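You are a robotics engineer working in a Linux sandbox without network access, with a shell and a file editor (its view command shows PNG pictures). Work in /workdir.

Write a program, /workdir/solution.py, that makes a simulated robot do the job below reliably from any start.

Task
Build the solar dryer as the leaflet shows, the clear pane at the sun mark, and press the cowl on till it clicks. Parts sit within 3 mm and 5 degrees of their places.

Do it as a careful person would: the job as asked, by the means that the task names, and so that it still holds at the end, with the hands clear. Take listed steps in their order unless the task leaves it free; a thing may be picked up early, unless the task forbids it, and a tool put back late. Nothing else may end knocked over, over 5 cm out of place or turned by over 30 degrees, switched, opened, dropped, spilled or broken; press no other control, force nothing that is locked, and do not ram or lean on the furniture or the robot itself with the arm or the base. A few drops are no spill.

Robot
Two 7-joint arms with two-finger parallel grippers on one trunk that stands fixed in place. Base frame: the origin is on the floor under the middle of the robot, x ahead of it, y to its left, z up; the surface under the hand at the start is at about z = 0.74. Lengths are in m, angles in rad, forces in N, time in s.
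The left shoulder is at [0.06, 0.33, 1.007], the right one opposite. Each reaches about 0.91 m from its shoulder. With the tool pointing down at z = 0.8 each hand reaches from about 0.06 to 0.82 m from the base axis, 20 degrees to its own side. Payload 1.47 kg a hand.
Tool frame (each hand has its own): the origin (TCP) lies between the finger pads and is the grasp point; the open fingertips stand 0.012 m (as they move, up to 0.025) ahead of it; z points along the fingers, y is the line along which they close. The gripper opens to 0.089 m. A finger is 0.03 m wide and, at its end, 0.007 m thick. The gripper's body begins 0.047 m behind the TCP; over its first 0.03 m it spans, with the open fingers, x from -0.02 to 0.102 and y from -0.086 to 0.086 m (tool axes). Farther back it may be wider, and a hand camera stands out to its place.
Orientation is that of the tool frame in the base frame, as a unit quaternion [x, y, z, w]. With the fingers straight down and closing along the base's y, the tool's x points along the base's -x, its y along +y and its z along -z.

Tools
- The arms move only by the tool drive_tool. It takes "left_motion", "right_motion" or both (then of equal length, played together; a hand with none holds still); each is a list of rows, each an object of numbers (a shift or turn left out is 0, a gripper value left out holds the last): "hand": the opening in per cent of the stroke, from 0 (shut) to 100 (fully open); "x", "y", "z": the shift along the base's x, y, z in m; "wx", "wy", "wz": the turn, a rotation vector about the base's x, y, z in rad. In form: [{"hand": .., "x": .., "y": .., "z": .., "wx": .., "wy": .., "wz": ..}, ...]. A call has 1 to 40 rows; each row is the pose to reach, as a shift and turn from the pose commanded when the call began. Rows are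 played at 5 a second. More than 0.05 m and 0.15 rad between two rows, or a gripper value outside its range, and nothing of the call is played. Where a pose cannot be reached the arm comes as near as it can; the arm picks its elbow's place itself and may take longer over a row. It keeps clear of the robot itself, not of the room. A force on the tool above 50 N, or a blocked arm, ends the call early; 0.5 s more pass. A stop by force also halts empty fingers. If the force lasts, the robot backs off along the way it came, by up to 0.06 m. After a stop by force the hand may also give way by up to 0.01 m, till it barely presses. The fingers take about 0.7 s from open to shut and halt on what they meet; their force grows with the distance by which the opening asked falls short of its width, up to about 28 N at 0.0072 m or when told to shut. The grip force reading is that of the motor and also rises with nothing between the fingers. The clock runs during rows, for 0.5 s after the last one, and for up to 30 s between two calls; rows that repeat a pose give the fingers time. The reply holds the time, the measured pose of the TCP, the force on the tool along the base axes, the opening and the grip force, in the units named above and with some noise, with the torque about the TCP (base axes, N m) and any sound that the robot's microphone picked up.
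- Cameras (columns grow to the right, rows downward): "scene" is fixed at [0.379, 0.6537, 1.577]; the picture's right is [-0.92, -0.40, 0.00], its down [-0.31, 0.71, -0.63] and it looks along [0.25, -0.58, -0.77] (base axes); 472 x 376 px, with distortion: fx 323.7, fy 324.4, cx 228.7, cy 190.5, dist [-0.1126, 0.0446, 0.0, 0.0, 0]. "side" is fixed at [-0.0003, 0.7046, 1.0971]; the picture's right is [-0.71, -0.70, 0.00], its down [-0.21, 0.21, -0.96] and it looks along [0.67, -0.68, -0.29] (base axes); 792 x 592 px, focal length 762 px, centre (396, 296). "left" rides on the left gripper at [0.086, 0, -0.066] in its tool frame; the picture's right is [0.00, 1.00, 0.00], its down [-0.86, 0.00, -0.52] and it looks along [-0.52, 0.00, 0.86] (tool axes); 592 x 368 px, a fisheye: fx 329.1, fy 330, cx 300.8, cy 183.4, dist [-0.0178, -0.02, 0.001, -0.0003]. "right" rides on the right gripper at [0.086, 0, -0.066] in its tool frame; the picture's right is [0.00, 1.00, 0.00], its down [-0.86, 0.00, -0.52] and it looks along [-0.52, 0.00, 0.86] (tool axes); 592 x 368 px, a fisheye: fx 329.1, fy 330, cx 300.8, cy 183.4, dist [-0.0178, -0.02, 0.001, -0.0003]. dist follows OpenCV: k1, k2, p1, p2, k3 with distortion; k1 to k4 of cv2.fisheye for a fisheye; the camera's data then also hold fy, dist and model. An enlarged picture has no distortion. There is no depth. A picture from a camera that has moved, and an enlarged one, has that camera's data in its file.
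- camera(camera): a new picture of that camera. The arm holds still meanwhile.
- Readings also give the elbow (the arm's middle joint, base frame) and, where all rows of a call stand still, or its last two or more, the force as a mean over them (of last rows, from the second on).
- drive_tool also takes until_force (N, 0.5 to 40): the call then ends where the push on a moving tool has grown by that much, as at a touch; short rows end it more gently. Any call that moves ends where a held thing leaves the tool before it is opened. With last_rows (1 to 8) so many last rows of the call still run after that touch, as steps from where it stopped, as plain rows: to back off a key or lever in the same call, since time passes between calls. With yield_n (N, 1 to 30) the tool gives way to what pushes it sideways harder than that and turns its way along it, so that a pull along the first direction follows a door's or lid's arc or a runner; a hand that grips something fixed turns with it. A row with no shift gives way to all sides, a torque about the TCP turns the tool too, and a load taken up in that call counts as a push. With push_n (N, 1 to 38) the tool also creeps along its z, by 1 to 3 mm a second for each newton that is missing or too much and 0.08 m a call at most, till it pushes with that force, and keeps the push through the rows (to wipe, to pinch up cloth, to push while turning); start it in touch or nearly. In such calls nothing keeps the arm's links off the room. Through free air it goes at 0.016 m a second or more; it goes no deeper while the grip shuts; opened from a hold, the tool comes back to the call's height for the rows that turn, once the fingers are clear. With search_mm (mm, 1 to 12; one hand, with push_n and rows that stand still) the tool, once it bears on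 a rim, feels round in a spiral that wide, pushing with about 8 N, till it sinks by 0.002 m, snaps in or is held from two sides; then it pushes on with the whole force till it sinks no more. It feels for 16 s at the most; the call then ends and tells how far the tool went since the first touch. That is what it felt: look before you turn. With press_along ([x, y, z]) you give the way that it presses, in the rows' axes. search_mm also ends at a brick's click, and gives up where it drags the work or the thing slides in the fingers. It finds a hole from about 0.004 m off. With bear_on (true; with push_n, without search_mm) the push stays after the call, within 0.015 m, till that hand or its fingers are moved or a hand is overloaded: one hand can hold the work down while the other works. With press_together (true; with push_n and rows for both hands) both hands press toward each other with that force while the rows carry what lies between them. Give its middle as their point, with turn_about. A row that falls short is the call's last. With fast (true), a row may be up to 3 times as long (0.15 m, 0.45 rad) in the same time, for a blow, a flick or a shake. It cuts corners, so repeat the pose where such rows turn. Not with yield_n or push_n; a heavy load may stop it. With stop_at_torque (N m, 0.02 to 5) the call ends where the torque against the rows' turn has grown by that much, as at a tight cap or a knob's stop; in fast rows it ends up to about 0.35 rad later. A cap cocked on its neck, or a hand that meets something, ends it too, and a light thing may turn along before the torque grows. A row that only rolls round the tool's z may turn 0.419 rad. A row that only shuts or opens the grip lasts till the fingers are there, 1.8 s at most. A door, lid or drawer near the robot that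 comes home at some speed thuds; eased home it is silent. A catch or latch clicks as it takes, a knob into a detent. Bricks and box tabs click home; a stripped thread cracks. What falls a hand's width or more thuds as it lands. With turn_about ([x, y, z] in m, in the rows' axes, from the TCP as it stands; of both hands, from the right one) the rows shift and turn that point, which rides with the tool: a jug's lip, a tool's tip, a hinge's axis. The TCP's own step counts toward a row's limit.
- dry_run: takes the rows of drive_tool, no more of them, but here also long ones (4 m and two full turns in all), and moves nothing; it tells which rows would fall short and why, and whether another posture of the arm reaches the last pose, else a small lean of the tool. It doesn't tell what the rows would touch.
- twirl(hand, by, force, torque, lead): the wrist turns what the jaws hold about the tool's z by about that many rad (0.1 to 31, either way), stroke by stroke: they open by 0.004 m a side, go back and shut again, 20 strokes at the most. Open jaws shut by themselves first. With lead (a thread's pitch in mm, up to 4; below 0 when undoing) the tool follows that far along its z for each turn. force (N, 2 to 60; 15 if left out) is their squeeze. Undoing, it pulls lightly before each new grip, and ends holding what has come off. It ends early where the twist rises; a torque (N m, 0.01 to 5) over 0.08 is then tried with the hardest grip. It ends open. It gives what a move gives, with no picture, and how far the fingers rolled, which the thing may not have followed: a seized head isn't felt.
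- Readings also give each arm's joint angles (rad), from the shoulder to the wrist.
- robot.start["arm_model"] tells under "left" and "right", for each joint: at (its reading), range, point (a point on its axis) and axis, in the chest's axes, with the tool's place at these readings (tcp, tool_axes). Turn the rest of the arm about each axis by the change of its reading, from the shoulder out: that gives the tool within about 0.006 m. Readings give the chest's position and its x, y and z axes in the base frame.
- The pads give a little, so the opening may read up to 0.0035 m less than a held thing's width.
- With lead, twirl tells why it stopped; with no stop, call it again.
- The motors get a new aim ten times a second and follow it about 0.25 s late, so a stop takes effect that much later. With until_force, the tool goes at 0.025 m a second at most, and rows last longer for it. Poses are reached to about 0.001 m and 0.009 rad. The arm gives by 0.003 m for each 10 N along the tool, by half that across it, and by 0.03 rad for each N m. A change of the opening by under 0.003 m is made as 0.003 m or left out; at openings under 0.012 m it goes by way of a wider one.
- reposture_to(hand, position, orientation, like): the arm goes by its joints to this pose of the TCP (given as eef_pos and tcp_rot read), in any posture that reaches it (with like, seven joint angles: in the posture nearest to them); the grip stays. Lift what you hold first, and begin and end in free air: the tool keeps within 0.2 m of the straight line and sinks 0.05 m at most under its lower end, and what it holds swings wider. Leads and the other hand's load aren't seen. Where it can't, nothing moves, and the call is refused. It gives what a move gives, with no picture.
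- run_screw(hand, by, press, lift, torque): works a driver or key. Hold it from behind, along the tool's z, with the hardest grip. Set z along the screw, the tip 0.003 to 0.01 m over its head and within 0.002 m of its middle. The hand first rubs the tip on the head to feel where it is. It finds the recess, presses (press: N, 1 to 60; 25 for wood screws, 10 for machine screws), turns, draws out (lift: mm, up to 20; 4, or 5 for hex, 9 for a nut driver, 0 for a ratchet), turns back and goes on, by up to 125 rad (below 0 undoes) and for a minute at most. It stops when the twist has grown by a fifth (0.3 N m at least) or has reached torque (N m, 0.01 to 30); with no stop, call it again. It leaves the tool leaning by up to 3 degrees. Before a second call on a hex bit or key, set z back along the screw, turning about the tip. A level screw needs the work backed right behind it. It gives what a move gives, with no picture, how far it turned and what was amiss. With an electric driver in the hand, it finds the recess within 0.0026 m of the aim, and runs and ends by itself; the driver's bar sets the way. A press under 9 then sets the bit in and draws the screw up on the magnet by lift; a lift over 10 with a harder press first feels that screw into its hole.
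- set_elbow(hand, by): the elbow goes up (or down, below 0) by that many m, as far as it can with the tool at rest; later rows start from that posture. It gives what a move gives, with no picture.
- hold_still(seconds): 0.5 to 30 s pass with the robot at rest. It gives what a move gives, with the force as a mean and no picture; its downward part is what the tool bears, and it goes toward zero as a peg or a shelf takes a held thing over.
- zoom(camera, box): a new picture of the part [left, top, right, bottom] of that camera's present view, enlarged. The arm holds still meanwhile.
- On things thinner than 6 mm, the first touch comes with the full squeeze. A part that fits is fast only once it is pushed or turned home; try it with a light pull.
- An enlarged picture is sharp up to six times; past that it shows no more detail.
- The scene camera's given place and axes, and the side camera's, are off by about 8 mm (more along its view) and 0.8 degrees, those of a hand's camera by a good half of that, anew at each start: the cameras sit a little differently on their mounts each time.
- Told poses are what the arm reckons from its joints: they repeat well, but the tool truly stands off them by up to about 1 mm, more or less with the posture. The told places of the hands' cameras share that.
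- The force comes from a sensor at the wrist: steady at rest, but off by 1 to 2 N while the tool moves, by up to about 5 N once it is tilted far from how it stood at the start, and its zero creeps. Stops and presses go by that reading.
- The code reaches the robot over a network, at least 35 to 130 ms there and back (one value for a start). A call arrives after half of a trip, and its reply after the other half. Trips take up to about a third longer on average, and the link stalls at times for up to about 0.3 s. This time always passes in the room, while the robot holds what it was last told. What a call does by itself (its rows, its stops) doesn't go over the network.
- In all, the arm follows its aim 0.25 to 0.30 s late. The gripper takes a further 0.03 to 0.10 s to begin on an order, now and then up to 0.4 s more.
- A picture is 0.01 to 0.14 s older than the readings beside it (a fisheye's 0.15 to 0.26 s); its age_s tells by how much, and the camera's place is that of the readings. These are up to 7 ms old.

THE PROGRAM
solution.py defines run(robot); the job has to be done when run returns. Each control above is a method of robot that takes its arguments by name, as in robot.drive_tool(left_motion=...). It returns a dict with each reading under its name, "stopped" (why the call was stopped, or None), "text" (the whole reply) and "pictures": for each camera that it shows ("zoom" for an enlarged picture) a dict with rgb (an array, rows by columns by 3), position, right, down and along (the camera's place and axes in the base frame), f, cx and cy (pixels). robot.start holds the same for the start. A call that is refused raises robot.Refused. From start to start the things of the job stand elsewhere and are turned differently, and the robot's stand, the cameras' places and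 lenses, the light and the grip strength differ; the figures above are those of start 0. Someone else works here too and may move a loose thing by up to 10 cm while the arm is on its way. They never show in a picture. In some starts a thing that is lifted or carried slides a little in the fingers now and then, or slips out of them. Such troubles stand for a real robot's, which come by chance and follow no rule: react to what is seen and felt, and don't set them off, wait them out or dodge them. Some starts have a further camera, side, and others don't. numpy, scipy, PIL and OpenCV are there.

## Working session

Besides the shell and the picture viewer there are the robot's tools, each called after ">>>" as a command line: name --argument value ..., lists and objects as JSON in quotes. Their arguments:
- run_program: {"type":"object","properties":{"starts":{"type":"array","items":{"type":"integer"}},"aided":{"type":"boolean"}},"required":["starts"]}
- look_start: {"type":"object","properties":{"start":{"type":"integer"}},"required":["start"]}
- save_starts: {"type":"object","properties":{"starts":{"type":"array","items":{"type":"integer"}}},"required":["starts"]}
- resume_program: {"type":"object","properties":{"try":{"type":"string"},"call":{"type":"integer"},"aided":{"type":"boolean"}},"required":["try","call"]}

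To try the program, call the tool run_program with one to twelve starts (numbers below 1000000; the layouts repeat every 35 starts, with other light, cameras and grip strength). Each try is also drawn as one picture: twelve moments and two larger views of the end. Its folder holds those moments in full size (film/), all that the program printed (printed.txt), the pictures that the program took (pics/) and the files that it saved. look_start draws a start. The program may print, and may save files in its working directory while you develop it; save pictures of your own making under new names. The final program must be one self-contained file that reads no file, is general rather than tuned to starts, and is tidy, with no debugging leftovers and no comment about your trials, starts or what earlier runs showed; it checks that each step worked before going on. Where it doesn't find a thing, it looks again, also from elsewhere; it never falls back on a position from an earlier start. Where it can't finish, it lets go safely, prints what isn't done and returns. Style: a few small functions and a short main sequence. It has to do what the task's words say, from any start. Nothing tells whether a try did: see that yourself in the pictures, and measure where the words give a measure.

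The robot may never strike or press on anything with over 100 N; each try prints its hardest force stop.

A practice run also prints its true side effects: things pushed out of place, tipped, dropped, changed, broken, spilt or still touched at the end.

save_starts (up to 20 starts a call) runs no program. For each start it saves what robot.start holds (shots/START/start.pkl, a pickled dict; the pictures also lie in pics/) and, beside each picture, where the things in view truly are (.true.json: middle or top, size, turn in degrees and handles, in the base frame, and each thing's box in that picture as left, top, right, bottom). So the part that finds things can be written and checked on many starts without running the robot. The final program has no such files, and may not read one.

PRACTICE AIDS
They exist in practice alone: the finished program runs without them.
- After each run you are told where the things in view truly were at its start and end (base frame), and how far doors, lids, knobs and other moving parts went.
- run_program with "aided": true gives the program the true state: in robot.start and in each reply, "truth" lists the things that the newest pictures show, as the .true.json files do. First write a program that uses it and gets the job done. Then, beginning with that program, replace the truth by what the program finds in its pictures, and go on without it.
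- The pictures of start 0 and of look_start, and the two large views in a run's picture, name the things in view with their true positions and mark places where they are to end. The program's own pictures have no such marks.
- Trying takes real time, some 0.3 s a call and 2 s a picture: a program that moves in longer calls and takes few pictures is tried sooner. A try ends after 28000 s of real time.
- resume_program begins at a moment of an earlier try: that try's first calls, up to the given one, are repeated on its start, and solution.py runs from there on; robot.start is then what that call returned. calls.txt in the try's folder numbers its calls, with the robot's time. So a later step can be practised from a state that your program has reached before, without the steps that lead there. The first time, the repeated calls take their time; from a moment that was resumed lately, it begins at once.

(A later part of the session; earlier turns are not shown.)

```bash
cd /workdir && cat src/1_core.py src/2_parts.py
```

```text
"""Builds the solar dryer in the order of its leaflet, guided by the two hand cameras and by touch."""
import functools
import itertools
import time
from types import SimpleNamespace

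import cv2
import numpy as np
from scipy.optimize import least_squares
from scipy.spatial import ConvexHull
from scipy.spatial.transform import Rotation

TABLE = 0.74
MM = 0.001
STROKE = 0.089
UP = np.array([0.0, 0.0, 1.0])


class Trouble(Exception):
    """A step did not work."""


# ---------------------------------------------------------------- poses (4 x 4 matrices)

def pose(p=(0, 0, 0), w=(0, 0, 0)):
    T = np.eye(4)
    T[:3, :3] = cv2.Rodrigues(np.array(w, float))[0]
    T[:3, 3] = p
    return T


def flat(x=0.0, y=0.0, z=0.0, yaw=0.0):
    return pose((x, y, z), (0, 0, np.radians(yaw)))


def tool(p, heading, tilt):
    """Fingers down, tilted toward the heading (degrees), with the camera on the upper side."""
    return flat(*p, heading) @ pose(w=(0, -np.radians(tilt), 0)) @ np.diag([1.0, -1, -1, 1])


def shifted(T, d):
    return pose(d) @ T


def raised(T, by):
    return shifted(T, UP * by)


def inv(T):
    return np.linalg.inv(T)


def apply(T, points):
    return np.asarray(points, float) @ T[:3, :3].T + T[:3, 3]


def turn_between(A, B):
    return Rotation.from_matrix(B[:3, :3] @ A[:3, :3].T).as_rotvec()


def between(A, B, part):
    T = pose(w=turn_between(A, B) * part) @ A
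    T[:3, 3] = A[:3, 3] + (B[:3, 3] - A[:3, 3]) * part
    return T


def angle(A, B):
    return np.degrees(np.linalg.norm(turn_between(A, B)))


def yaw_of(T):
    return np.degrees(np.arctan2(T[1, 0], T[0, 0]))


def lean_of(T):
    return np.degrees(np.arccos(np.clip(T[2, 2], -1, 1)))


def distance(A, B):
    return np.linalg.norm(A[:3, 3] - B[:3, 3])


def wrapped(degrees, period=360):
    return (degrees + period / 2) % period - period / 2


# ---------------------------------------------------------------- pictures

class View:
    """A hand camera's picture, with the lens and the place that it was taken from."""

    def __init__(self, picture, arm):
        self.lens, self.arm = picture, arm
        self.image = np.asarray(picture["rgb"], np.float32)
        self.told = pose(picture["position"])
        axes = np.array([picture["right"], picture["down"], picture["along"]]).T
        self.told[:3, :3] = Rotation.from_matrix(axes).as_matrix()
        self.hands = []

    @property
    def eye(self):
        return self.told @ self.arm.eye_error

    def project(self, points, eye=None):
        eye, lens = self.eye if eye is None else eye, self.lens
        c = (points - eye[:3, 3]) @ eye[:3, :3]
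        xy = c[..., :2] / np.maximum(c[..., 2:], 1e-3)
        if lens.get("model") == "fisheye":
            r = np.linalg.norm(xy, axis=-1, keepdims=True) + 1e-9
            a = np.minimum(np.arctan(r), 1.3)
            xy = xy / r * a * np.polyval([*lens["dist"][3::-1], 1], a * a)
        return xy * [lens["f"], lens.get("fy", lens["f"])] + [lens["cx"] - 0.5, lens["cy"] - 0.5]

    def inside(self, uv, border=3):
        return ((uv > border) & (uv < np.array(self.image.shape[1::-1]) - 1 - border)).all(-1)

    def sample(self, uv, image=None):
        uv = uv.astype(np.float32)
        return cv2.remap(self.image if image is None else image, uv[..., 0], uv[..., 1], cv2.INTER_LINEAR,
                         borderMode=cv2.BORDER_REPLICATE)


# ---------------------------------------------------------------- shapes (given in mm, kept in m)

def span(size):
    return (-size, size) if np.isscalar(size) else size


def box(x, y, z):
    return np.array(list(itertools.product(span(x), span(y), span(z))), float)


def drum(radius, z, x=0, y=0):
    return np.vstack([ring(radius, level, x, y, 12)[:, :3] for level in z])


def line(a, b, pitch=5):
    """Points along an edge, each with the edge's direction."""
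    a, b = np.array(a, float), np.array(b, float)
    length = np.linalg.norm(b - a)
    count = int(np.clip(length / pitch, 2, 16))
    parts = (np.arange(count)[:, None] + 0.75) / (count + 0.5)
    return np.hstack([a + (b - a) * parts, np.tile((b - a) / length, (count, 1))])


def path(corners, z):
    return np.vstack([line((*a, z), (*b, z)) for a, b in zip(corners, corners[1:])])


def outline(x, y, z):
    (x0, x1), (y0, y1) = span(x), span(y)
    return path([(x0, y0), (x1, y0), (x1, y1), (x0, y1), (x0, y0)], z)


def uprights(x, y, z):
    return np.vstack([line((a, b, z[0]), (a, b, z[1])) for a in span(x) for b in span(y)])


def wire(x, y, z):
    return np.vstack([outline(x, y, z[0]), outline(x, y, z[1]), uprights(x, y, z)])


def ring(radius, z, x=0, y=0, count=32, arc=(0, 360)):
    a = np.radians(np.linspace(*arc, count, endpoint=False))
    return np.c_[x + radius * np.cos(a), y + radius * np.sin(a), z + 0 * a, -np.sin(a), np.cos(a), 0 * a]


def patch(x, y, z, count=4):
    return np.array(list(itertools.product(np.linspace(*span(x), count), np.linspace(*span(y), count), [z])))


class Solid:
    """A convex body: the planes that bound it and points along its edges."""

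    def __init__(self, corners):
        corners = np.asarray(corners) * MM
        hull = ConvexHull(corners)
        self.planes = np.unique(hull.equations.round(6), axis=0)
        pairs = {tuple(sorted(pair)) for face in hull.simplices for pair in itertools.combinations(face, 2)}
        self.points = np.unique(np.vstack([
            np.linspace(corners[a], corners[b], 2 + int(np.linalg.norm(corners[a] - corners[b]) / 0.01))
            for a, b in pairs]).round(6), axis=0)

    def heights(self, points):
        return points @ self.planes[:, :3].T + self.planes[:, 3]

    def hides(self, points, eye, grown):
        a, b = self.heights(points) - grown, self.heights(eye) - grown
        part = a / (a - b + 1e-12)
        enters, leaves = np.where(a > 0, part, 0).max(1), np.where(b > 0, part, 1).min(1)
        return (enters < leaves) & ~((a > 0) & (b > 0)).any(1)


class Shape:
    """A kind of thing: its solids (the first `clear` hide nothing), edges, round walls and patches of colour.

    It is the same in `ways` turns about its upright (0: in all), and nearly the same in `alike` turns."""

    def __init__(self, name, solids, edges=(), drums=(), colours=(), ways=1, alike=1, clear=0):
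        self.name, self.drums, self.ways, self.alike = name, np.array(drums, float) * MM, ways, alike
        self.solids = [Solid(corners) for corners in solids]
        self.opaque = self.solids[clear:]
        self.points = np.vstack([solid.points for solid in self.solids])
        self.corners = box(*zip(self.points.min(0), self.points.max(0)))
        self.height, self.radius = self.points[:, 2].max(), np.linalg.norm(self.points, axis=1).max()
        self.edges = np.vstack([np.zeros((0, 6)), *edges]) * [MM, MM, MM, 1, 1, 1]
        self.colours = [(colour, points[:, :3] * MM) for colour, points in colours]

    def edges_from(self, eye):
        """The edges, with the outlines that the round walls have for this eye."""
        edges = [self.edges]
        for (radius, *heights), sign in itertools.product(self.drums, (1, -1)):
            a = np.arctan2(eye[1], eye[0]) + sign * np.arccos(min(1, radius / np.hypot(*eye[:2])))
            edges.append(line(*[(radius * np.cos(a), radius * np.sin(a), z) for z in heights], 0.003))
        return np.vstack(edges)


CORNERS = [(-85, -65), (85, -65), (85, 65), (-85, 65)]
SUN, DIAL_HOLE = (0, -79), (60, -30)
SOCKETS = [((x - 12.55, x + 12.55), (y - 12.55, y + 12.55)) for x, y in CORNERS]
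BASE = Shape(
    "base", [box(110, 90, (0, 20)), box(51, 30, (20, 26))],
    [wire(110, 90, (0, 20)), outline(70, 58, 20.5), *[outline(x, y, 20) for x, y in SOCKETS],
     ring(6, 20, *SUN, 16)], alike=2,
    colours=[("wood", outline(103, 84, 20)), ("wood", outline(78, 66, 20)), ("dark", outline(63, 51, 20)),
             ("dark", patch(40, 30, 20)), ("!wood", outline(120, 100, 20))])
STONE = Shape(
    "stone", [box(45, 24, (0, 22))], [wire(45, 24, (0, 22))], ways=2,
    colours=[("speckled", patch(41, 20, 22, 5)), ("!speckled", outline(53, 32, 22))])
GROOVES = [part for x, y in ((1, 0), (0, 1)) for side in (-2.8, 2.8) for part in (
    line((12 * x + side * y, 12 * y + side * x, 20), (12 * x + side * y, 12 * y + side * x, 154), 12),
    line((12 * x + side * y, 12 * y + side * x, 154), (6 * x + side * y, 6 * y + side * x, 154), 2))]
POST = Shape(
    "post", [box(12, 12, (0, 154)), drum(3.6, (154, 166))],
    [path([(12, -2.8), (12, -12), (-12, -12), (-12, 12), (-2.8, 12)], 154), path([(12, 2.8), (12, 12), (2.8, 12)], 154),
     uprights(12, 12, (0, 154)), outline(12, 12, 0), *GROOVES], alike=4,
    colours=[("wood", patch(7, 7, 154, 3)), ("wood", patch(7, 7, 84, 3))])
RUNNERS = (43.5, 88)
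WALL = Shape(
    "runner wall", [box(58, 2, (0, 136)), *[box(51, (2, 22), (z - 7.5, z)) for z in RUNNERS],
                    *[box(51, (2, 11.7), (z, z + 8)) for z in RUNNERS]],
    [wire(58, 2, (0, 136)), *[line((-42, y, z + dz), (42, y, z + dz), 10) for z in RUNNERS
                              for y, dz in ((22, 0), (22, -7.5), (11.7, 0), (11.7, 8), (2, 8))]],
    colours=[("white", line((-52, 0, 136), (52, 0, 136)))])
PANEL = Shape(
    "black panel", [box(78, 2, (0, 136))], [wire(78, 2, (0, 136))], ways=2,
    colours=[("dark", line((-72, 0, 130), (72, 0, 130)))])
PANE = Shape(
    "clear pane", [box(78, 2, (0, 136)), box(72, 2.3, (122, 136))],
    [wire(72, 2.3, (122, 136)), wire(78, 2, (0, 136))[::2]], ways=2, clear=1,
    colours=[("yellow", line((-68, 0, 130), (68, 0, 130)))])
SIEVE = Shape(
    "sieve", [box(71.7, 56.2, (0, 3)), *[box(71.7, y, (0, 18)) for y in ((-56.2, -46.2), (46.2, 56.2))],
              *[box(x, 56.2, (0, 18)) for x in ((-71.7, -61.7), (61.7, 71.7))]],
    [wire(71.7, 56.2, (0, 18)), outline(61.7, 46.2, 18)], ways=2,
    colours=[("wood", outline(66.7, 51.2, 18)), ("grey", outline(50, 35, 18)), ("green", outline(84, 68, 18))])
ROOF = Shape(
    "roof", [box(110, 90, (0, 6)), drum(23, (6, 26))],
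    [wire(110, 90, (0, 6)), ring(22.4, 26), ring(18.5, 26), ring(8, 6.3, *DIAL_HOLE, 16), *[ring(5.3, 6, x, y, 12) for x, y in CORNERS]],
    [(23, 6, 26)],
    [("red", outline(103, 83, 6)), ("red", outline(45, 45, 6)), ("!red", outline(118, 98, 6)),
     ("!red", ring(20, 26))], alike=2)
PIPE = Shape(
    "pipe", [drum(17, (0, 70))], [ring(17, 0), ring(17, 70), ring(13.5, 70)], [(17, 0, 70)], ways=0,
    colours=[*[("black", ring(11, z, count=8)) for z in (10, 40, 70)], ("green", ring(27, 70)), ("green", ring(27, 10))])
COWL = Shape(
    "cowl", [np.vstack([drum(25, (22.5, 30.5)), [0, 0, 41]]), drum(21, (0, 22.5))],
    [ring(25, 30.5, count=64), ring(25, 22.5), ring(21, 0)], [(25, 22.5, 30.5), (21, 0, 11)], ways=0,
    colours=[("grey", ring(8, 36)), ("grey", ring(21, 31)), ("!grey", ring(31, 28))])
THERMOMETER = Shape(
    "thermometer", [np.vstack([drum(19, (28, 39.3)), drum(16.8, [41])]), drum(2.5, (0, 28))],
    [ring(16.8, 41), ring(14, 41, arc=(-25, 210)), ring(10.7, 41, arc=(-25, 210)), ring(2, 41, count=8),
     *[line(*[ring(r, 41, arc=(a, a), count=1)[0, :3] for r in (11, 13.7)], 0.6) for a in (-30, 50, 130, 210)],
     ring(19, 39.3), ring(19, 28.5)], [(19, 28.5, 39.3), (2.5, 3, 28)],
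    [("white", ring(6.5, 41)), ("!green", ring(15, 41)), ("!grey", ring(23.5, 39)), ("green", ring(28, 30))],
    alike=72)
STAND = Shape(
    "stand", [box(105, 25, (0, 18))], [wire(105, 25, (0, 18))],
    colours=[("wood", outline(99, 19, 18)), ("green", outline(118, 38, 18))])
RACK = Shape(
    "rack", [box(54, 96, (0, 22))], [wire(54, 96, (0, 22))],
    colours=[("wood", patch(46, 88, 22, 6)), ("!wood", outline(66, 122, 22))])
STAND_SLOTS = [(POST, flat(x * MM, 0, 0.006)) for x in (-82.5, -27.5, 27.5, 82.5)]
RACK_SLOTS = [(shape, flat(0, y * MM, 0.006, yaw) @ pose(w=(np.radians(lean), 0, 0))) for shape, y, yaw, lean in (
    (WALL, -71.3, 180, -3.5), (PANE, -24, 0, 1.4), (PANEL, 24, 0, 1.4), (WALL, 71.3, 0, -3.5))]


@functools.cache
def hand_shape(width):
    """The gripper at this opening, in its tool frame; its camera is left out of what hides things."""
    half = width / MM / 2
    tip = fingertip(width) / MM
    solids = [box((30, 110), 20, (-98, -62)), np.vstack([box(24, 52, (-46, -45)), box(38, 52, (-155, -90))]),
              box((-58, -33), 18, (-119, -80)), drum(42, (-270, -155))]
    for sign in ([1, 1, 1], [1, -1, 1]):
        solids += [box(16, (half, half + 7), (tip - 10, tip)) * sign,
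                   box(16, (half, half + 14), (tip - 42, tip - 10)) * sign,
                   np.vstack([box(12, (half, half + 20), (tip - 42, tip - 38)),
                              box(12, (20, 58 + 0.65 * half), (tip - 95, tip - 64))]) * sign]
    return Shape("hand", solids, clear=1)


def fingertip(width):
    """How far the fingertips stand ahead of the TCP."""
    return np.sqrt(0.055 ** 2 - (width / 2 - 0.0085) ** 2) - 0.0288


class Thing:
    """A shape at a pose. It goes along with its carrier, if it has one."""

    def __init__(self, shape, local=None, carrier=None):
        self.shape, self.carrier, self.local = shape, carrier, np.eye(4) if local is None else local

    @property
    def pose(self):
        return self.carrier.pose @ self.local if self.carrier else self.local

    @pose.setter
    def pose(self, T):
        self.local = inv(self.carrier.pose) @ T if self.carrier else T

    @property
    def corners(self):
        return apply(self.pose, self.shape.corners)

    def attach(self, carrier):
        T, self.carrier = self.pose, carrier
        self.pose = T

    @property
    def root(self):
        return self.carrier.root if self.carrier else self

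    def rides_on(self, other):
        return self is other or bool(self.carrier and self.carrier.rides_on(other))

    def hides(self, points, eye, grown):
        back = inv(self.pose)
        points, eye = apply(back, points), apply(back, eye)
        return np.any([solid.hides(points, eye, grown) for solid in self.shape.opaque], axis=0)

    def covers(self, points, margin):
        """Which of these points lie over or under the thing."""
        xy, corners = apply(inv(self.pose), points)[..., :2], self.shape.corners[:, :2]
        return ((xy > corners[0] - margin) & (xy < corners[-1] + margin)).all(-1)

    def gap_to(self, points, far=0.05):
        """About how near the nearest of these points is, up to `far`."""
        points, corners = apply(inv(self.pose), points), self.shape.corners
        points = points[((points > corners[0] - far) & (points < corners[-1] + far)).all(1)]
        return min(solid.heights(points).max(1).min(initial=far) for solid in self.shape.solids)

    def gap(self, other):
        if self.shape.radius + other.shape.radius + 0.05 < distance(self.pose, other.pose):
            return 0.05
        return min(a.gap_to(apply(b.pose, b.shape.points)) for a, b in ((self, other), (other, self)))
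```

```bash
cd /workdir && cat src/3_vision.py src/4_search.py
```

```text
# ---------------------------------------------------------------- fitting a shape to the edges in pictures

def edges_in_sight(things, scene, eye):
    """The edge points of these things that nothing hides from the eye, and their directions."""
    edges = [(thing.pose, thing.shape.edges_from(apply(inv(thing.pose), eye))) for thing in things]
    points = np.vstack([apply(T, e[:, :3]) for T, e in edges])
    directions = np.vstack([e[:, 3:] @ T[:3, :3].T for T, e in edges])
    rays = (points - eye) / np.linalg.norm(points - eye, axis=1, keepdims=True)
    seen = np.abs((rays * directions).sum(1)) < 0.99
    for thing in {*things, *scene}:
        seen[seen] = ~thing.hides(points[seen], eye, -0.0003 if thing in things else 0.001)
    return points[seen], directions[seen]


def edge_profiles(view, things, scene, about, reach):
    """For each edge point in the picture: how it moves with a twist, and the contrast across it."""
    points, directions = edges_in_sight(things, scene + view.hands, view.eye[:3, 3])
    uv = view.project(points)
    points, directions, uv = (a[view.inside(uv)] for a in (points, directions, uv))
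    if not len(uv):
        return np.zeros((0, 6)), np.zeros((0, 4 * reach + 1))
    slope = np.stack([view.project(points + 1e-5 * axis) - uv for axis in np.eye(3)], -1) / 1e-5
    along = np.einsum("nij,nj->ni", slope, directions)
    along /= np.linalg.norm(along, axis=1, keepdims=True)
    across = along[:, ::-1] * [-1, 1]
    slope = np.einsum("ni,nij->nj", across, slope)
    moves = np.hstack([slope @ about[:3, :3], np.cross(points - about[:3, 3], slope) @ about[:3, :3]])
    steps = np.arange(-2 * reach - 2, 2 * reach + 3)[None, :, None] / 2
    strip = np.mean([view.sample((uv + k * along)[:, None] + steps * across[:, None]) for k in range(-3, 4)], axis=0)
    contrast = np.linalg.norm(strip[:, 4:] - strip[:, :-4], axis=2)
    return moves, contrast / (2 * np.median(contrast) + 3)


def best_twist(moves, contrast, spread):
    """The twist within the spread that lays the most edge points on contrast."""
    random, reach = np.random.default_rng(0), contrast.shape[1] // 2
    strength = (contrast ** 2 / (contrast ** 2 + 4)).astype(np.float32)
    leaders, rows = np.zeros((1, 6)), np.arange(len(moves))
    for scale in (1, 0.2, 0.07):
        twists = leaders[random.integers(len(leaders), size=3000)] + random.uniform(-scale, scale, (3000, 6)) * spread
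        twists[0] = leaders[0]
        shifts = 2 * twists @ moves.T
        blur = 1 + 2 * int(0.1 * scale * np.abs(moves * spread).sum(1).mean())
        columns = np.clip(np.rint(shifts).astype(int) + reach, 0, 2 * reach)
        score = cv2.dilate(strength, np.ones((1, blur)))[rows, columns].mean(1)
        leaders = twists[np.argsort(0.01 * ((twists / spread) ** 2).sum(1) - score)[:12]]
    return leaders[0]


def nearest_edges(contrast):
    """The offset (pixels) of the nearest clear edge in each profile, and whether there is one."""
    offsets = (np.arange(1, contrast.shape[1] - 1) - contrast.shape[1] // 2) / 2
    before, here, after = contrast[:, :-2], contrast[:, 1:-1], contrast[:, 2:]
    peaks = np.where((here >= before) & (here > after), np.minimum(here, 6), 0)
    rows, best = np.arange(len(here)), np.argmax(peaks / (1 + (offsets / 1.5) ** 2), 1)
    a, b, c = before[rows, best], here[rows, best], after[rows, best]
    return offsets[best] + np.clip((a - c) / (a - 2 * b + c - 1e-9), -1, 1) / 4, peaks[rows, best] > 1.2


def all_profiles(views, things, scene, about, reach):
    return [np.vstack(part) for part in zip(*[edge_profiles(view, things, scene, about, reach) for view in views])]


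def agreement(views, things, scene):
    """About the share of the edge points in sight that lie on an edge in the pictures."""
    offsets, clear = nearest_edges(all_profiles(views, things, scene, np.eye(4), 4)[1])
    return (clear / (1 + offsets ** 4)).sum() / (len(clear) + 10)


def fit(views, thing, scene, spread, about=None, riders=False):
    """Moves the thing onto its edges, by up to the spread (mm, degrees) along the axes of `about`."""
    things = [thing] + [t for t in scene if riders and t is not thing and t.rides_on(thing)]
    spread = np.r_[np.array(spread[:3]) * MM, np.radians(spread[3:])] + 1e-6
    about = thing.pose if about is None else about
    first, twist = inv(about) @ thing.pose, np.zeros(6)

    def profiles(reach):
        thing.pose = about @ pose(twist[:3], twist[3:]) @ first
        return all_profiles(views, things, scene, about @ pose(twist[:3]), reach)

    widest = np.abs(profiles(1)[0] * spread).sum(1).max(initial=0)
    for scale in (1, 0.25):
        moves, contrast = profiles(int(np.clip(scale * widest, 3, 120)))
        if len(moves) < 12:
            return 0.0
        twist += best_twist(moves, contrast, spread * scale)
    for slack in (1.5, 1.0, 0.6, 0.5, 0.5):
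        moves, contrast = profiles(4)
        offsets, clear = nearest_edges(contrast)
        weighted = moves.T * clear / (1 + (offsets / slack) ** 2) ** 2
        prior = 4 / spread ** 2
        twist += np.linalg.solve(weighted @ moves + np.diag(prior), weighted @ offsets - prior * twist)
    thing.pose = about @ pose(twist[:3], twist[3:]) @ first
    return agreement(views, things, scene)


def turn_right_way(views, thing, scene):
    """Turns a thing that looks nearly the same several ways round to the way that its marks show."""
    def score(T):
        thing.pose = T
        return agreement(views, [thing], scene)

    thing.pose = max([thing.pose @ flat(yaw=360 * k / thing.shape.alike) for k in range(thing.shape.alike)], key=score)


# ---------------------------------------------------------------- searching by colour

def ramp(x, zero, one):
    return np.clip((x - zero) / (one - zero), 0, 1)


def colour_maps(view):
    """How well each pixel fits each colour, judged against the green of the table, and whether a hand covers it."""
    logs = np.log(cv2.GaussianBlur(view.image, (0, 0), 0.7) + 4)
    soft = cv2.GaussianBlur(logs, (0, 0), 0.8)
    greenness = 2 * soft[..., 1] - soft[..., 0] - soft[..., 2]
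    r, g, b = np.moveaxis(soft - np.median(soft[greenness > np.percentile(greenness, 85)], axis=0), -1, 0)
    light, r, b = (r + g + b) / 3, r - g, b - g
    grain = cv2.GaussianBlur(np.abs(logs - cv2.GaussianBlur(logs, (0, 0), 2.5)).mean(2), (0, 0), 2.5)
    green, plain = ramp(np.hypot(r, b), 0.17, 0.09), ramp(np.hypot(r - 0.18, b - 0.19), 0.18, 0.1)
    maps = dict(green=green, grey=plain * ramp(light, -0.35, -0.1), white=plain * ramp(light, 0.25, 0.6),
                dark=plain * ramp(light, 0.0, -0.2), black=(1 - green) * ramp(light, -0.45, -0.7),
                speckled=plain * ramp(grain, 0.04, 0.09) * ramp(light, -0.5, -0.2),
                red=ramp(r, 0.55, 0.7) * ramp(b, -0.15, -0.05),
                wood=ramp(r - b, 0.15, 0.28) * ramp(r, 0.72, 0.6) * ramp(b, -0.65, -0.45),
                yellow=ramp(b, -0.35, -0.6), seen=np.ones_like(r))
    for hand in view.hands:
        for solid in hand.shape.opaque:
            points = apply(hand.pose, solid.points)
            if apply(inv(view.eye), points)[:, 2].min() > 0.01:
                cv2.fillConvexPoly(maps["seen"], cv2.convexHull(view.project(points).astype(np.int32)), 0)
    maps["seen"] = cv2.erode(maps["seen"], np.ones((9, 9)), borderValue=0)
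    return maps


class Atlas:
    """Level cuts through what some pictures show of a part of the table."""
    CELL, RIM = 0.004, 44

    def __init__(self, views, x=(0.26, 1.02), y=(-0.76, 0.68)):
        self.views, self.maps, self.cuts = views, [colour_maps(view) for view in views], {}
        rim = self.RIM * self.CELL
        self.grid = np.stack(np.meshgrid(*[np.arange(a - rim, b + rim, self.CELL) for a, b in (x, y)], [TABLE],
                                         indexing="ij"), -1)[:, :, 0].astype(np.float32)

    def samples(self, colour, height):
        level = round(height / self.CELL)
        if level not in self.cuts:
            self.cuts[level] = [view.project(self.grid + UP * level * self.CELL).astype(np.float32)
                                for view in self.views]
        return np.array([view.sample(uv, maps[colour])
                         for view, uv, maps in zip(self.views, self.cuts[level], self.maps)])

    def layer(self, colour, height):
        """The mean fit of a colour ("!" for its absence) over the pictures that see each cell at this height."""
        if colour[0] == "!":
            return 1 - self.layer(colour[1:], height)
        seen = self.samples("seen", height)
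        return ((self.samples(colour, height) * seen).sum(0) + 0.025) / (seen.sum(0) + 0.05)

    def scores(self, thing, scene):
        """How well the colours of the thing and its riders fit at each cell, and the best turn there."""
        marks = [(colour, apply(inv(thing.pose) @ rider.pose, points)) for rider in {thing, *scene}
                 if rider.rides_on(thing) for colour, points in rider.shape.colours]
        rows, columns = np.array(self.grid.shape[:2]) - 2 * self.RIM
        yaws = np.arange(0, 180 if len(marks) == len(thing.shape.colours) else 360, 4)
        yaws = yaws[:1] if thing.shape in (PIPE, COWL, THERMOMETER) else yaws
        logs = np.zeros((len(yaws), rows, columns), np.float32)
        for colour, points in marks:
            layer = self.layer(colour, points[:, 2].mean())
            for total, yaw in zip(logs, yaws):
                cells = np.rint(apply(flat(yaw=yaw), points[::1 + len(points) // 33])[:, :2] / self.CELL).astype(int)
                total += np.log(sum(layer[i:i + rows, j:j + columns] for i, j in cells + self.RIM) / len(cells) + 0.02)
        return np.exp(logs.max(0) / len(marks)), yaws[logs.argmax(0)]

    def search(self, thing, scene, count):
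        """The best few places for the thing that no other thing takes up, each with its score."""
        scores, yaws = self.scores(thing, scene)
        places, found = self.grid[self.RIM:-self.RIM, self.RIM:-self.RIM], []
        for other in scene:
            if not other.rides_on(thing) and not other.carrier:
                scores[other.covers(places, 0.0)] = 0
        for _ in range(count):
            cell = np.unravel_index(scores.argmax(), scores.shape)
            found.append((scores[cell], flat(*places[cell], yaws[cell])))
            scores[np.linalg.norm(places - places[cell], axis=-1) < 0.03] = 0
        return found

    def ground(self, scene):
        """Which cells are table, and how high the strange things on them may be."""
        def bare(height):
            return (self.samples("green", height) * self.samples("seen", height)).max(0) > 0.5

        def opened(mask, size):
            return cv2.morphologyEx(mask.astype(np.uint8), cv2.MORPH_OPEN, np.ones((size, size)))

        cloth = opened(bare(0), 9)
        table = cv2.fillConvexPoly(0 * cloth, cv2.convexHull(cv2.findNonZero(cloth)), 1)
        strange = cv2.erode(table, np.ones((7, 7))) & ~bare(0)
        for thing in scene:
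            strange[thing.covers(self.grid, 0.02)] = 0
        strange, heights = opened(strange, 5), np.zeros(table.shape, np.float32)
        for height in np.arange(0.02, 0.29, 0.02):
            heights[strange > 0] = height
            strange = opened(strange & ~bare(height), 3)
        return table > 0, cv2.dilate(heights, np.ones((5, 5)))

    def cells(self, points):
        index = np.rint((points[:, :2] - self.grid[0, 0, :2]) / self.CELL).astype(int)
        return tuple(np.clip(index, 0, np.array(self.grid.shape[:2]) - 1).T)
```

```bash
cd /workdir && cat src/5_arm.py src/6_bench.py
```

```text
# ---------------------------------------------------------------- arms

class Arm:
    """One arm: its kinematics, its moves and its camera."""

    def __init__(self, robot, side):
        start = robot.start
        self.robot, self.side, self.reply = robot, side, start
        self.sign = 1 if side == "left" else -1
        model = start["arm_model"][side]
        chest = pose(start["chest position"])
        self.points = apply(chest, model["point"])
        self.axes = np.array(model["axis"]) / np.linalg.norm(model["axis"], axis=1, keepdims=True)
        self.angles, self.limits = np.array(model["at"]), np.array(model["range"])
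        self.first = chest @ pose(model["tcp"], Rotation.from_matrix(np.array(model["tool_axes"]).T).as_rotvec())
        self.eye_error, self.postures = np.eye(4), {}
        self.lens_view = View(start["pictures"][side], self)
        self.mount = inv(self.first) @ self.lens_view.told
        self.aim, self.lag = self.pose, np.zeros(3)

    def reading(self, name):
        return np.array(self.reply[f"{self.side}_{name}"], float)

    @property
    def pose(self):
        return pose(self.reading("eef_pos"), Rotation.from_quat(self.reading("tcp_rot")).as_rotvec())

    @property
    def width(self):
        return float(self.reading("width"))

    @property
    def root(self):
        return self

    def rides_on(self, other):
        return self is other

    def hand(self, T=None, width=None):
        width = np.clip(self.width if width is None else width, 0, STROKE)
        return Thing(hand_shape(round(width, 3)), self.pose if T is None else T)

    def heading_to(self, p):
        return np.degrees(np.arctan2(p[1] - self.points[0, 1], p[0] - self.points[0, 0]))

    def wrist_yaw(self, T):
        """The tool's heading, counted on from the arm's own without passing the wrist's stop."""
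        heading = self.heading_to(T[:3, 3] - 0.247 * T[:3, 2])
        return heading + wrapped(yaw_of(T) - heading)

    def forward(self, q):
        """The tool's pose and the joints' points and axes at these joint angles."""
        T, points, axes = np.eye(4), [], []
        for point, axis, turn in zip(self.points, self.axes, q - self.angles):
            points.append(T[:3, :3] @ point + T[:3, 3])
            axes.append(T[:3, :3] @ axis)
            joint = pose(w=axis * turn)
            joint[:3, 3] = point - joint[:3, :3] @ point
            T = T @ joint
        return T @ self.first, np.array(points), np.array(axes)

    def limbs(self, q):
        """Points along the arm from the shoulder to the gripper's body."""
        T, points, _ = self.forward(q)
        joints = [*points[[0, 3, 5, 6]], T[:3, 3] - 0.16 * T[:3, 2]]
        return np.vstack([np.linspace(a, b, 9) for a, b in zip(joints, joints[1:])])

    def solve(self, T):
        wrist = T[:3, 3] - 0.247 * T[:3, 2]
        if not 0.25 < np.linalg.norm(wrist - self.points[0]) < 0.72:
            return None
        heading = self.heading_to(wrist)
        q = np.radians([-self.sign * heading, 10, 0, 95, 0, 65, self.sign * (self.wrist_yaw(T) - heading)])
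        free = [0, 1, 3, 4, 5, 6]
        for _ in range(20):
            now, points, axes = self.forward(q)
            error = np.r_[T[:3, 3] - now[:3, 3], turn_between(now, T)]
            if np.abs(error).max() < 1e-3:
                play = np.minimum(q - self.limits[:, 0], self.limits[:, 1] - q).min()
                return q if play > 0.25 and q[3] > 0.68 and q[5] > 0.25 else None
            jacobian = np.hstack([np.cross(axes, now[:3, 3] - points), axes]).T
            step = np.linalg.lstsq(jacobian[:, free], error, rcond=1e-3)[0]
            q[free] += step * min(1, 0.5 / np.abs(step).max())
        return None

    def posture(self, T):
        """Joint angles that reach T with the elbow up and with some play left, or None."""
        key = (T.round(3) + 0.0).tobytes()
        if key not in self.postures:
            self.postures[key] = self.solve(T)
        return self.postures[key]

    def strain(self, *poses):
        """How awkward the worst of these poses is; infinite if one is out of reach."""
        worst = 0.0
        for T in poses:
            q = self.posture(T)
            if q is None:
                return np.inf
            worst = max(worst, 3 * max(0, 1.15 - q[3]) ** 2 + 3 * max(0, q[3] - 2.5) ** 2
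                        + 3 * max(0, 0.65 - q[5]) ** 2 + max(0, abs(q[6]) - 1.8) ** 2 / 2)
        return worst

    def move(self, T=None, width=None, step=0.04, force=None, rest=0, **options):
        """Goes straight to T, or till it feels the force. Returns whether it got there."""
        start, T = self.aim, self.aim if T is None else T
        shift, turn = T[:3, 3] - start[:3, 3], turn_between(start, T)
        count = int(max(1, np.ceil(np.linalg.norm(shift) / step), np.ceil(np.linalg.norm(turn) / 0.13)))
        if count + rest > 40:
            return (self.move(between(start, T, 0.5), width, step, force, 0, **options)
                    and self.move(T, width, step, force, rest, **options))
        rows = [dict(zip(("x", "y", "z", "wx", "wy", "wz"), (np.r_[shift, turn] * min(1, k / count)).tolist()))
                for k in range(1, count + rest + 1)]
        if width is not None:
            rows = [dict(row, hand=float(np.clip(100 * width / STROKE, 0, 100))) for row in rows]
        if force is not None:
            options["until_force"] = force
        self.reply = self.robot.drive_tool(**{f"{self.side}_motion": rows}, **options)
        self.aim = T
        if self.reply["stopped"] and shift.any():
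            self.aim = between(start, T, (self.pose[:3, 3] + self.lag - start[:3, 3]) @ shift / (shift @ shift))
        astray = distance(self.aim, self.pose) > 0.008 or angle(self.aim, self.pose) > 3
        if astray:
            self.aim = self.pose
        return not (self.reply["stopped"] or astray)

    def follow(self, T, **options):
        """As move, but makes up for the lag that steer has found."""
        return self.move(shifted(T, self.lag), **options)

    def steer(self, T, point, **options):
        """Goes to T and corrects till this point of the tool frame is where it should be."""
        for _ in range(4):
            if not self.follow(T, **options):
                return False
            miss = apply(T, point) - apply(self.pose, point)
            self.lag = np.clip(self.lag + 0.8 * miss, -0.003, 0.003)
            if np.linalg.norm(miss[:2]) < 0.0003:
                break
        return True

    def swing(self, T):
        """Goes to T through free air by the joints, which also brings the elbow back up."""
        q, self.lag = self.posture(T), np.zeros(3)
        if q is not None:
            try:
                self.reply = self.robot.reposture_to(hand=self.side, position=T[:3, 3].tolist(), like=q.tolist(),
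                                                     orientation=Rotation.from_matrix(T[:3, :3]).as_quat().tolist())
                self.aim = T if distance(T, self.pose) < 0.003 else self.pose
                if self.aim is T:
                    return True
            except self.robot.Refused:
                pass
        return self.move(T)

    def picture(self, points=None):
        """A picture of the whole view, or one enlarged on these points, once the arm has come to rest."""
        time.sleep(0.3)
        if points is None:
            self.reply = self.robot.camera(camera=self.side)
            return View(self.reply["pictures"][self.side], self)
        size = np.array(self.lens_view.image.shape[1::-1])
        uv = np.clip(self.lens_view.project(points, self.pose @ self.mount @ self.eye_error), 0, size)
        middle, half = (uv.max(0) + uv.min(0)) / 2, np.maximum(np.ptp(uv, axis=0) / 2 + 12, 55)
        frame = np.r_[np.maximum(middle - half, 0), np.minimum(middle + half, size)].round().astype(int)
        self.reply = self.robot.zoom(camera=self.side, box=frame.tolist())
        return View(self.reply["pictures"]["zoom"], self)


# ---------------------------------------------------------------- what is where

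class Bench:
    """The two arms and what is known of the table."""

    def __init__(self, robot):
        self.arms, self.things = [Arm(robot, "left"), Arm(robot, "right")], []
        self.atlas = self.table = self.heights = None

    def other(self, arm):
        return self.arms[arm is self.arms[0]]

    def all(self, shape):
        return [thing for thing in self.things if thing.shape is shape]

    @property
    def base(self):
        return self.all(BASE)[0]

    def look(self, arm, points=None):
        view = arm.picture(points)
        view.hands = [each.hand() for each in self.arms]
        return view

    def gap(self, thing, ignore=()):
        """How near a thing comes to the table, to the strange things and to the known ones."""
        points = apply(thing.pose, thing.shape.points)
        heights = self.heights[self.atlas.cells(points)]
        over = points[:, 2] - TABLE - heights
        gaps = [thing.gap(other) for other in self.things if other not in ignore]
        return min(*gaps, over[heights > 0].min(initial=0.05), 0.05 if over.min() > -0.002 else over.min())

    def arm_gap(self, arm, q, ignore=()):
        """How near the arm's links come to any thing and to the other arm."""
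        limbs, other = arm.limbs(q), self.other(arm)
        apart = np.linalg.norm(limbs[:, None] - other.limbs(other.reading("joint angles")), axis=2).min() - 0.14
        over = (limbs[:, 2] - TABLE - self.heights[self.atlas.cells(limbs)]).min()
        return min(apart, min(over, *[t.gap_to(limbs, 0.11) for t in self.things if t not in ignore]) - 0.06)


ON_TABLE, ROUGHLY = (6, 6, 0, 0, 0, 5), (14, 14, 0, 0, 0, 9)


def level(T):
    return flat(T[0, 3], T[1, 3], TABLE, yaw_of(T))


def spot(bench, atlas, thing, guesses=(), count=3):
    """Puts the thing, with its riders, at the likeliest of the places that the atlas offers. Returns the score."""
    found = []
    for colour_score, T in [*guesses, *atlas.search(thing, bench.things, count)]:
        thing.pose = T
        found.append((colour_score * fit(atlas.views, thing, bench.things, ROUGHLY, riders=True), thing.pose))
    score, thing.pose = max(found, key=lambda each: each[0])
    return score


def survey(bench):
    """Pictures of the whole table from both hands."""
    views = []
    for arm in bench.arms:
        for x, y, tilt in ((0.45, 0.12, 35), (0.58, 0.3, 48), (0.45, 0.45, 35)):
            fly(bench, arm, tool((x, y * arm.sign, 1.15), 0, tilt))
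            views.append(bench.look(arm))
        park(bench, arm)
    return views


def take_stock(bench, views):
    """Finds every part, and what else stands on the table."""
    bench.atlas = Atlas(views)
    for shape, slots in ((ROOF, ()), (RACK, RACK_SLOTS), (STAND, STAND_SLOTS), (SIEVE, ()), (SIEVE, ()),
                         (STONE, ()), (COWL, ()), (PIPE, ()), (THERMOMETER, ())):
        thing = Thing(shape)
        bench.things += [thing, *[Thing(part, local, thing) for part, local in slots]]
        spot(bench, bench.atlas, thing)
    bench.table, bench.heights = bench.atlas.ground(bench.things)


def calibrate(bench, arm):
    """Finds how the arm's camera sits on its mount, from the base seen from several sides."""
    base, seen = bench.base, []
    first, heading = base.pose, arm.heading_to(base.pose[:3, 3])
    for x, y, z, turn, tilt in ((-0.1, 0, 0.26, 0, 35), (-0.12, 0.1, 0.29, -10, 40), (-0.03, 0.06, 0.28, -70, 31),
                                (-0.02, 0, 0.28, 0, 15), (-0.03, -0.06, 0.28, 70, 31), (-0.12, -0.1, 0.29, 10, 40)):
        poses = [flat(*first[:3, 3], heading) @ tool((x - back, y, z), turn, tilt) for back in np.arange(0, 0.2, 0.02)]
        fly(bench, arm, next((T for T in poses if arm.strain(T) < 1), poses[-1]))
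        view = bench.look(arm, apply(first, BASE.corners * 1.15))
        fit([view], base, bench.things, (20, 20, 12, 0.5, 0.5, 4))
        if fit([view], base, bench.things, (3, 3, 3, 2, 2, 1)) > 0.55:
            seen.append((view, view.project(base.corners)))
        base.pose = first
    park(bench, arm)
    if len(seen) < 4:
        return False

    def misses(x):
        corners = apply(first @ flat(x[6], x[7], 0, x[8]), BASE.corners)
        return np.concatenate([x[:6] * 100] + [(view.project(corners, view.told @ pose(x[:3], x[3:6])) - uv).ravel()
                                               for view, uv in seen])

    x = least_squares(misses, np.zeros(9), loss="soft_l1", x_scale="jac").x
    arm.eye_error, base.pose = pose(x[:3], x[3:6]), first @ flat(x[6], x[7], 0, x[8])
    turn_right_way([view for view, _ in seen], base, bench.things)
    return True


def get_bearings(bench):
    """Finds the base, calibrates both cameras on it, and finds the parts."""
    for arm in bench.arms:
        park(bench, arm)
    bench.things = [Thing(BASE)]
    for _ in range(3):
        views = survey(bench)
        if spot(bench, Atlas(views), bench.base) > 0.2 and all(calibrate(bench, arm) for arm in bench.arms):
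            return take_stock(bench, views)
    raise Trouble("the base was not found")


def sight(bench, arm, thing):
    """Looks for the thing around its last known place, from where the arm is. Returns whether it is there."""
    root = thing.root
    last = level(root.pose)
    atlas = Atlas([bench.look(arm)], *[(c - 0.13, c + 0.13) for c in last[:2, 3]])
    if spot(bench, atlas, root, count=2) < 0.15:
        root.pose = last
        return False
    if root.shape.ways != 1 or root.shape.alike > 1 or root.shape in (STAND, RACK):
        step = 180 if root.shape not in (PIPE, COWL, THERMOMETER) else 1
        root.pose = root.pose @ flat(yaw=step * round((yaw_of(last) - yaw_of(root.pose)) / step))
    return inspect(bench, arm, thing)


def inspect(bench, arm, thing):
    """Measures the thing's pose in an enlarged picture. Returns whether it is there."""
    root = thing.root
    views = [bench.look(arm, np.vstack([thing.corners + d for d in ([0.008, 0.008, 0], [-0.008, -0.008, 0])]))]
    score = fit(views, root, bench.things, ON_TABLE, riders=True)
    for rider in bench.all(POST) if thing.shape is POST else [thing]:
        if rider.rides_on(root) and rider.shape.alike > 1:
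            turn_right_way(views, rider, bench.things)
    if thing is not root or thing.shape.alike > 1:
        score = fit(views, thing, bench.things, (2, 2, 0, 0, 0, 4) if thing is root else (3, 2, 0.5, 1.5, 0.5, 1.5))
    return score > 0.4
```

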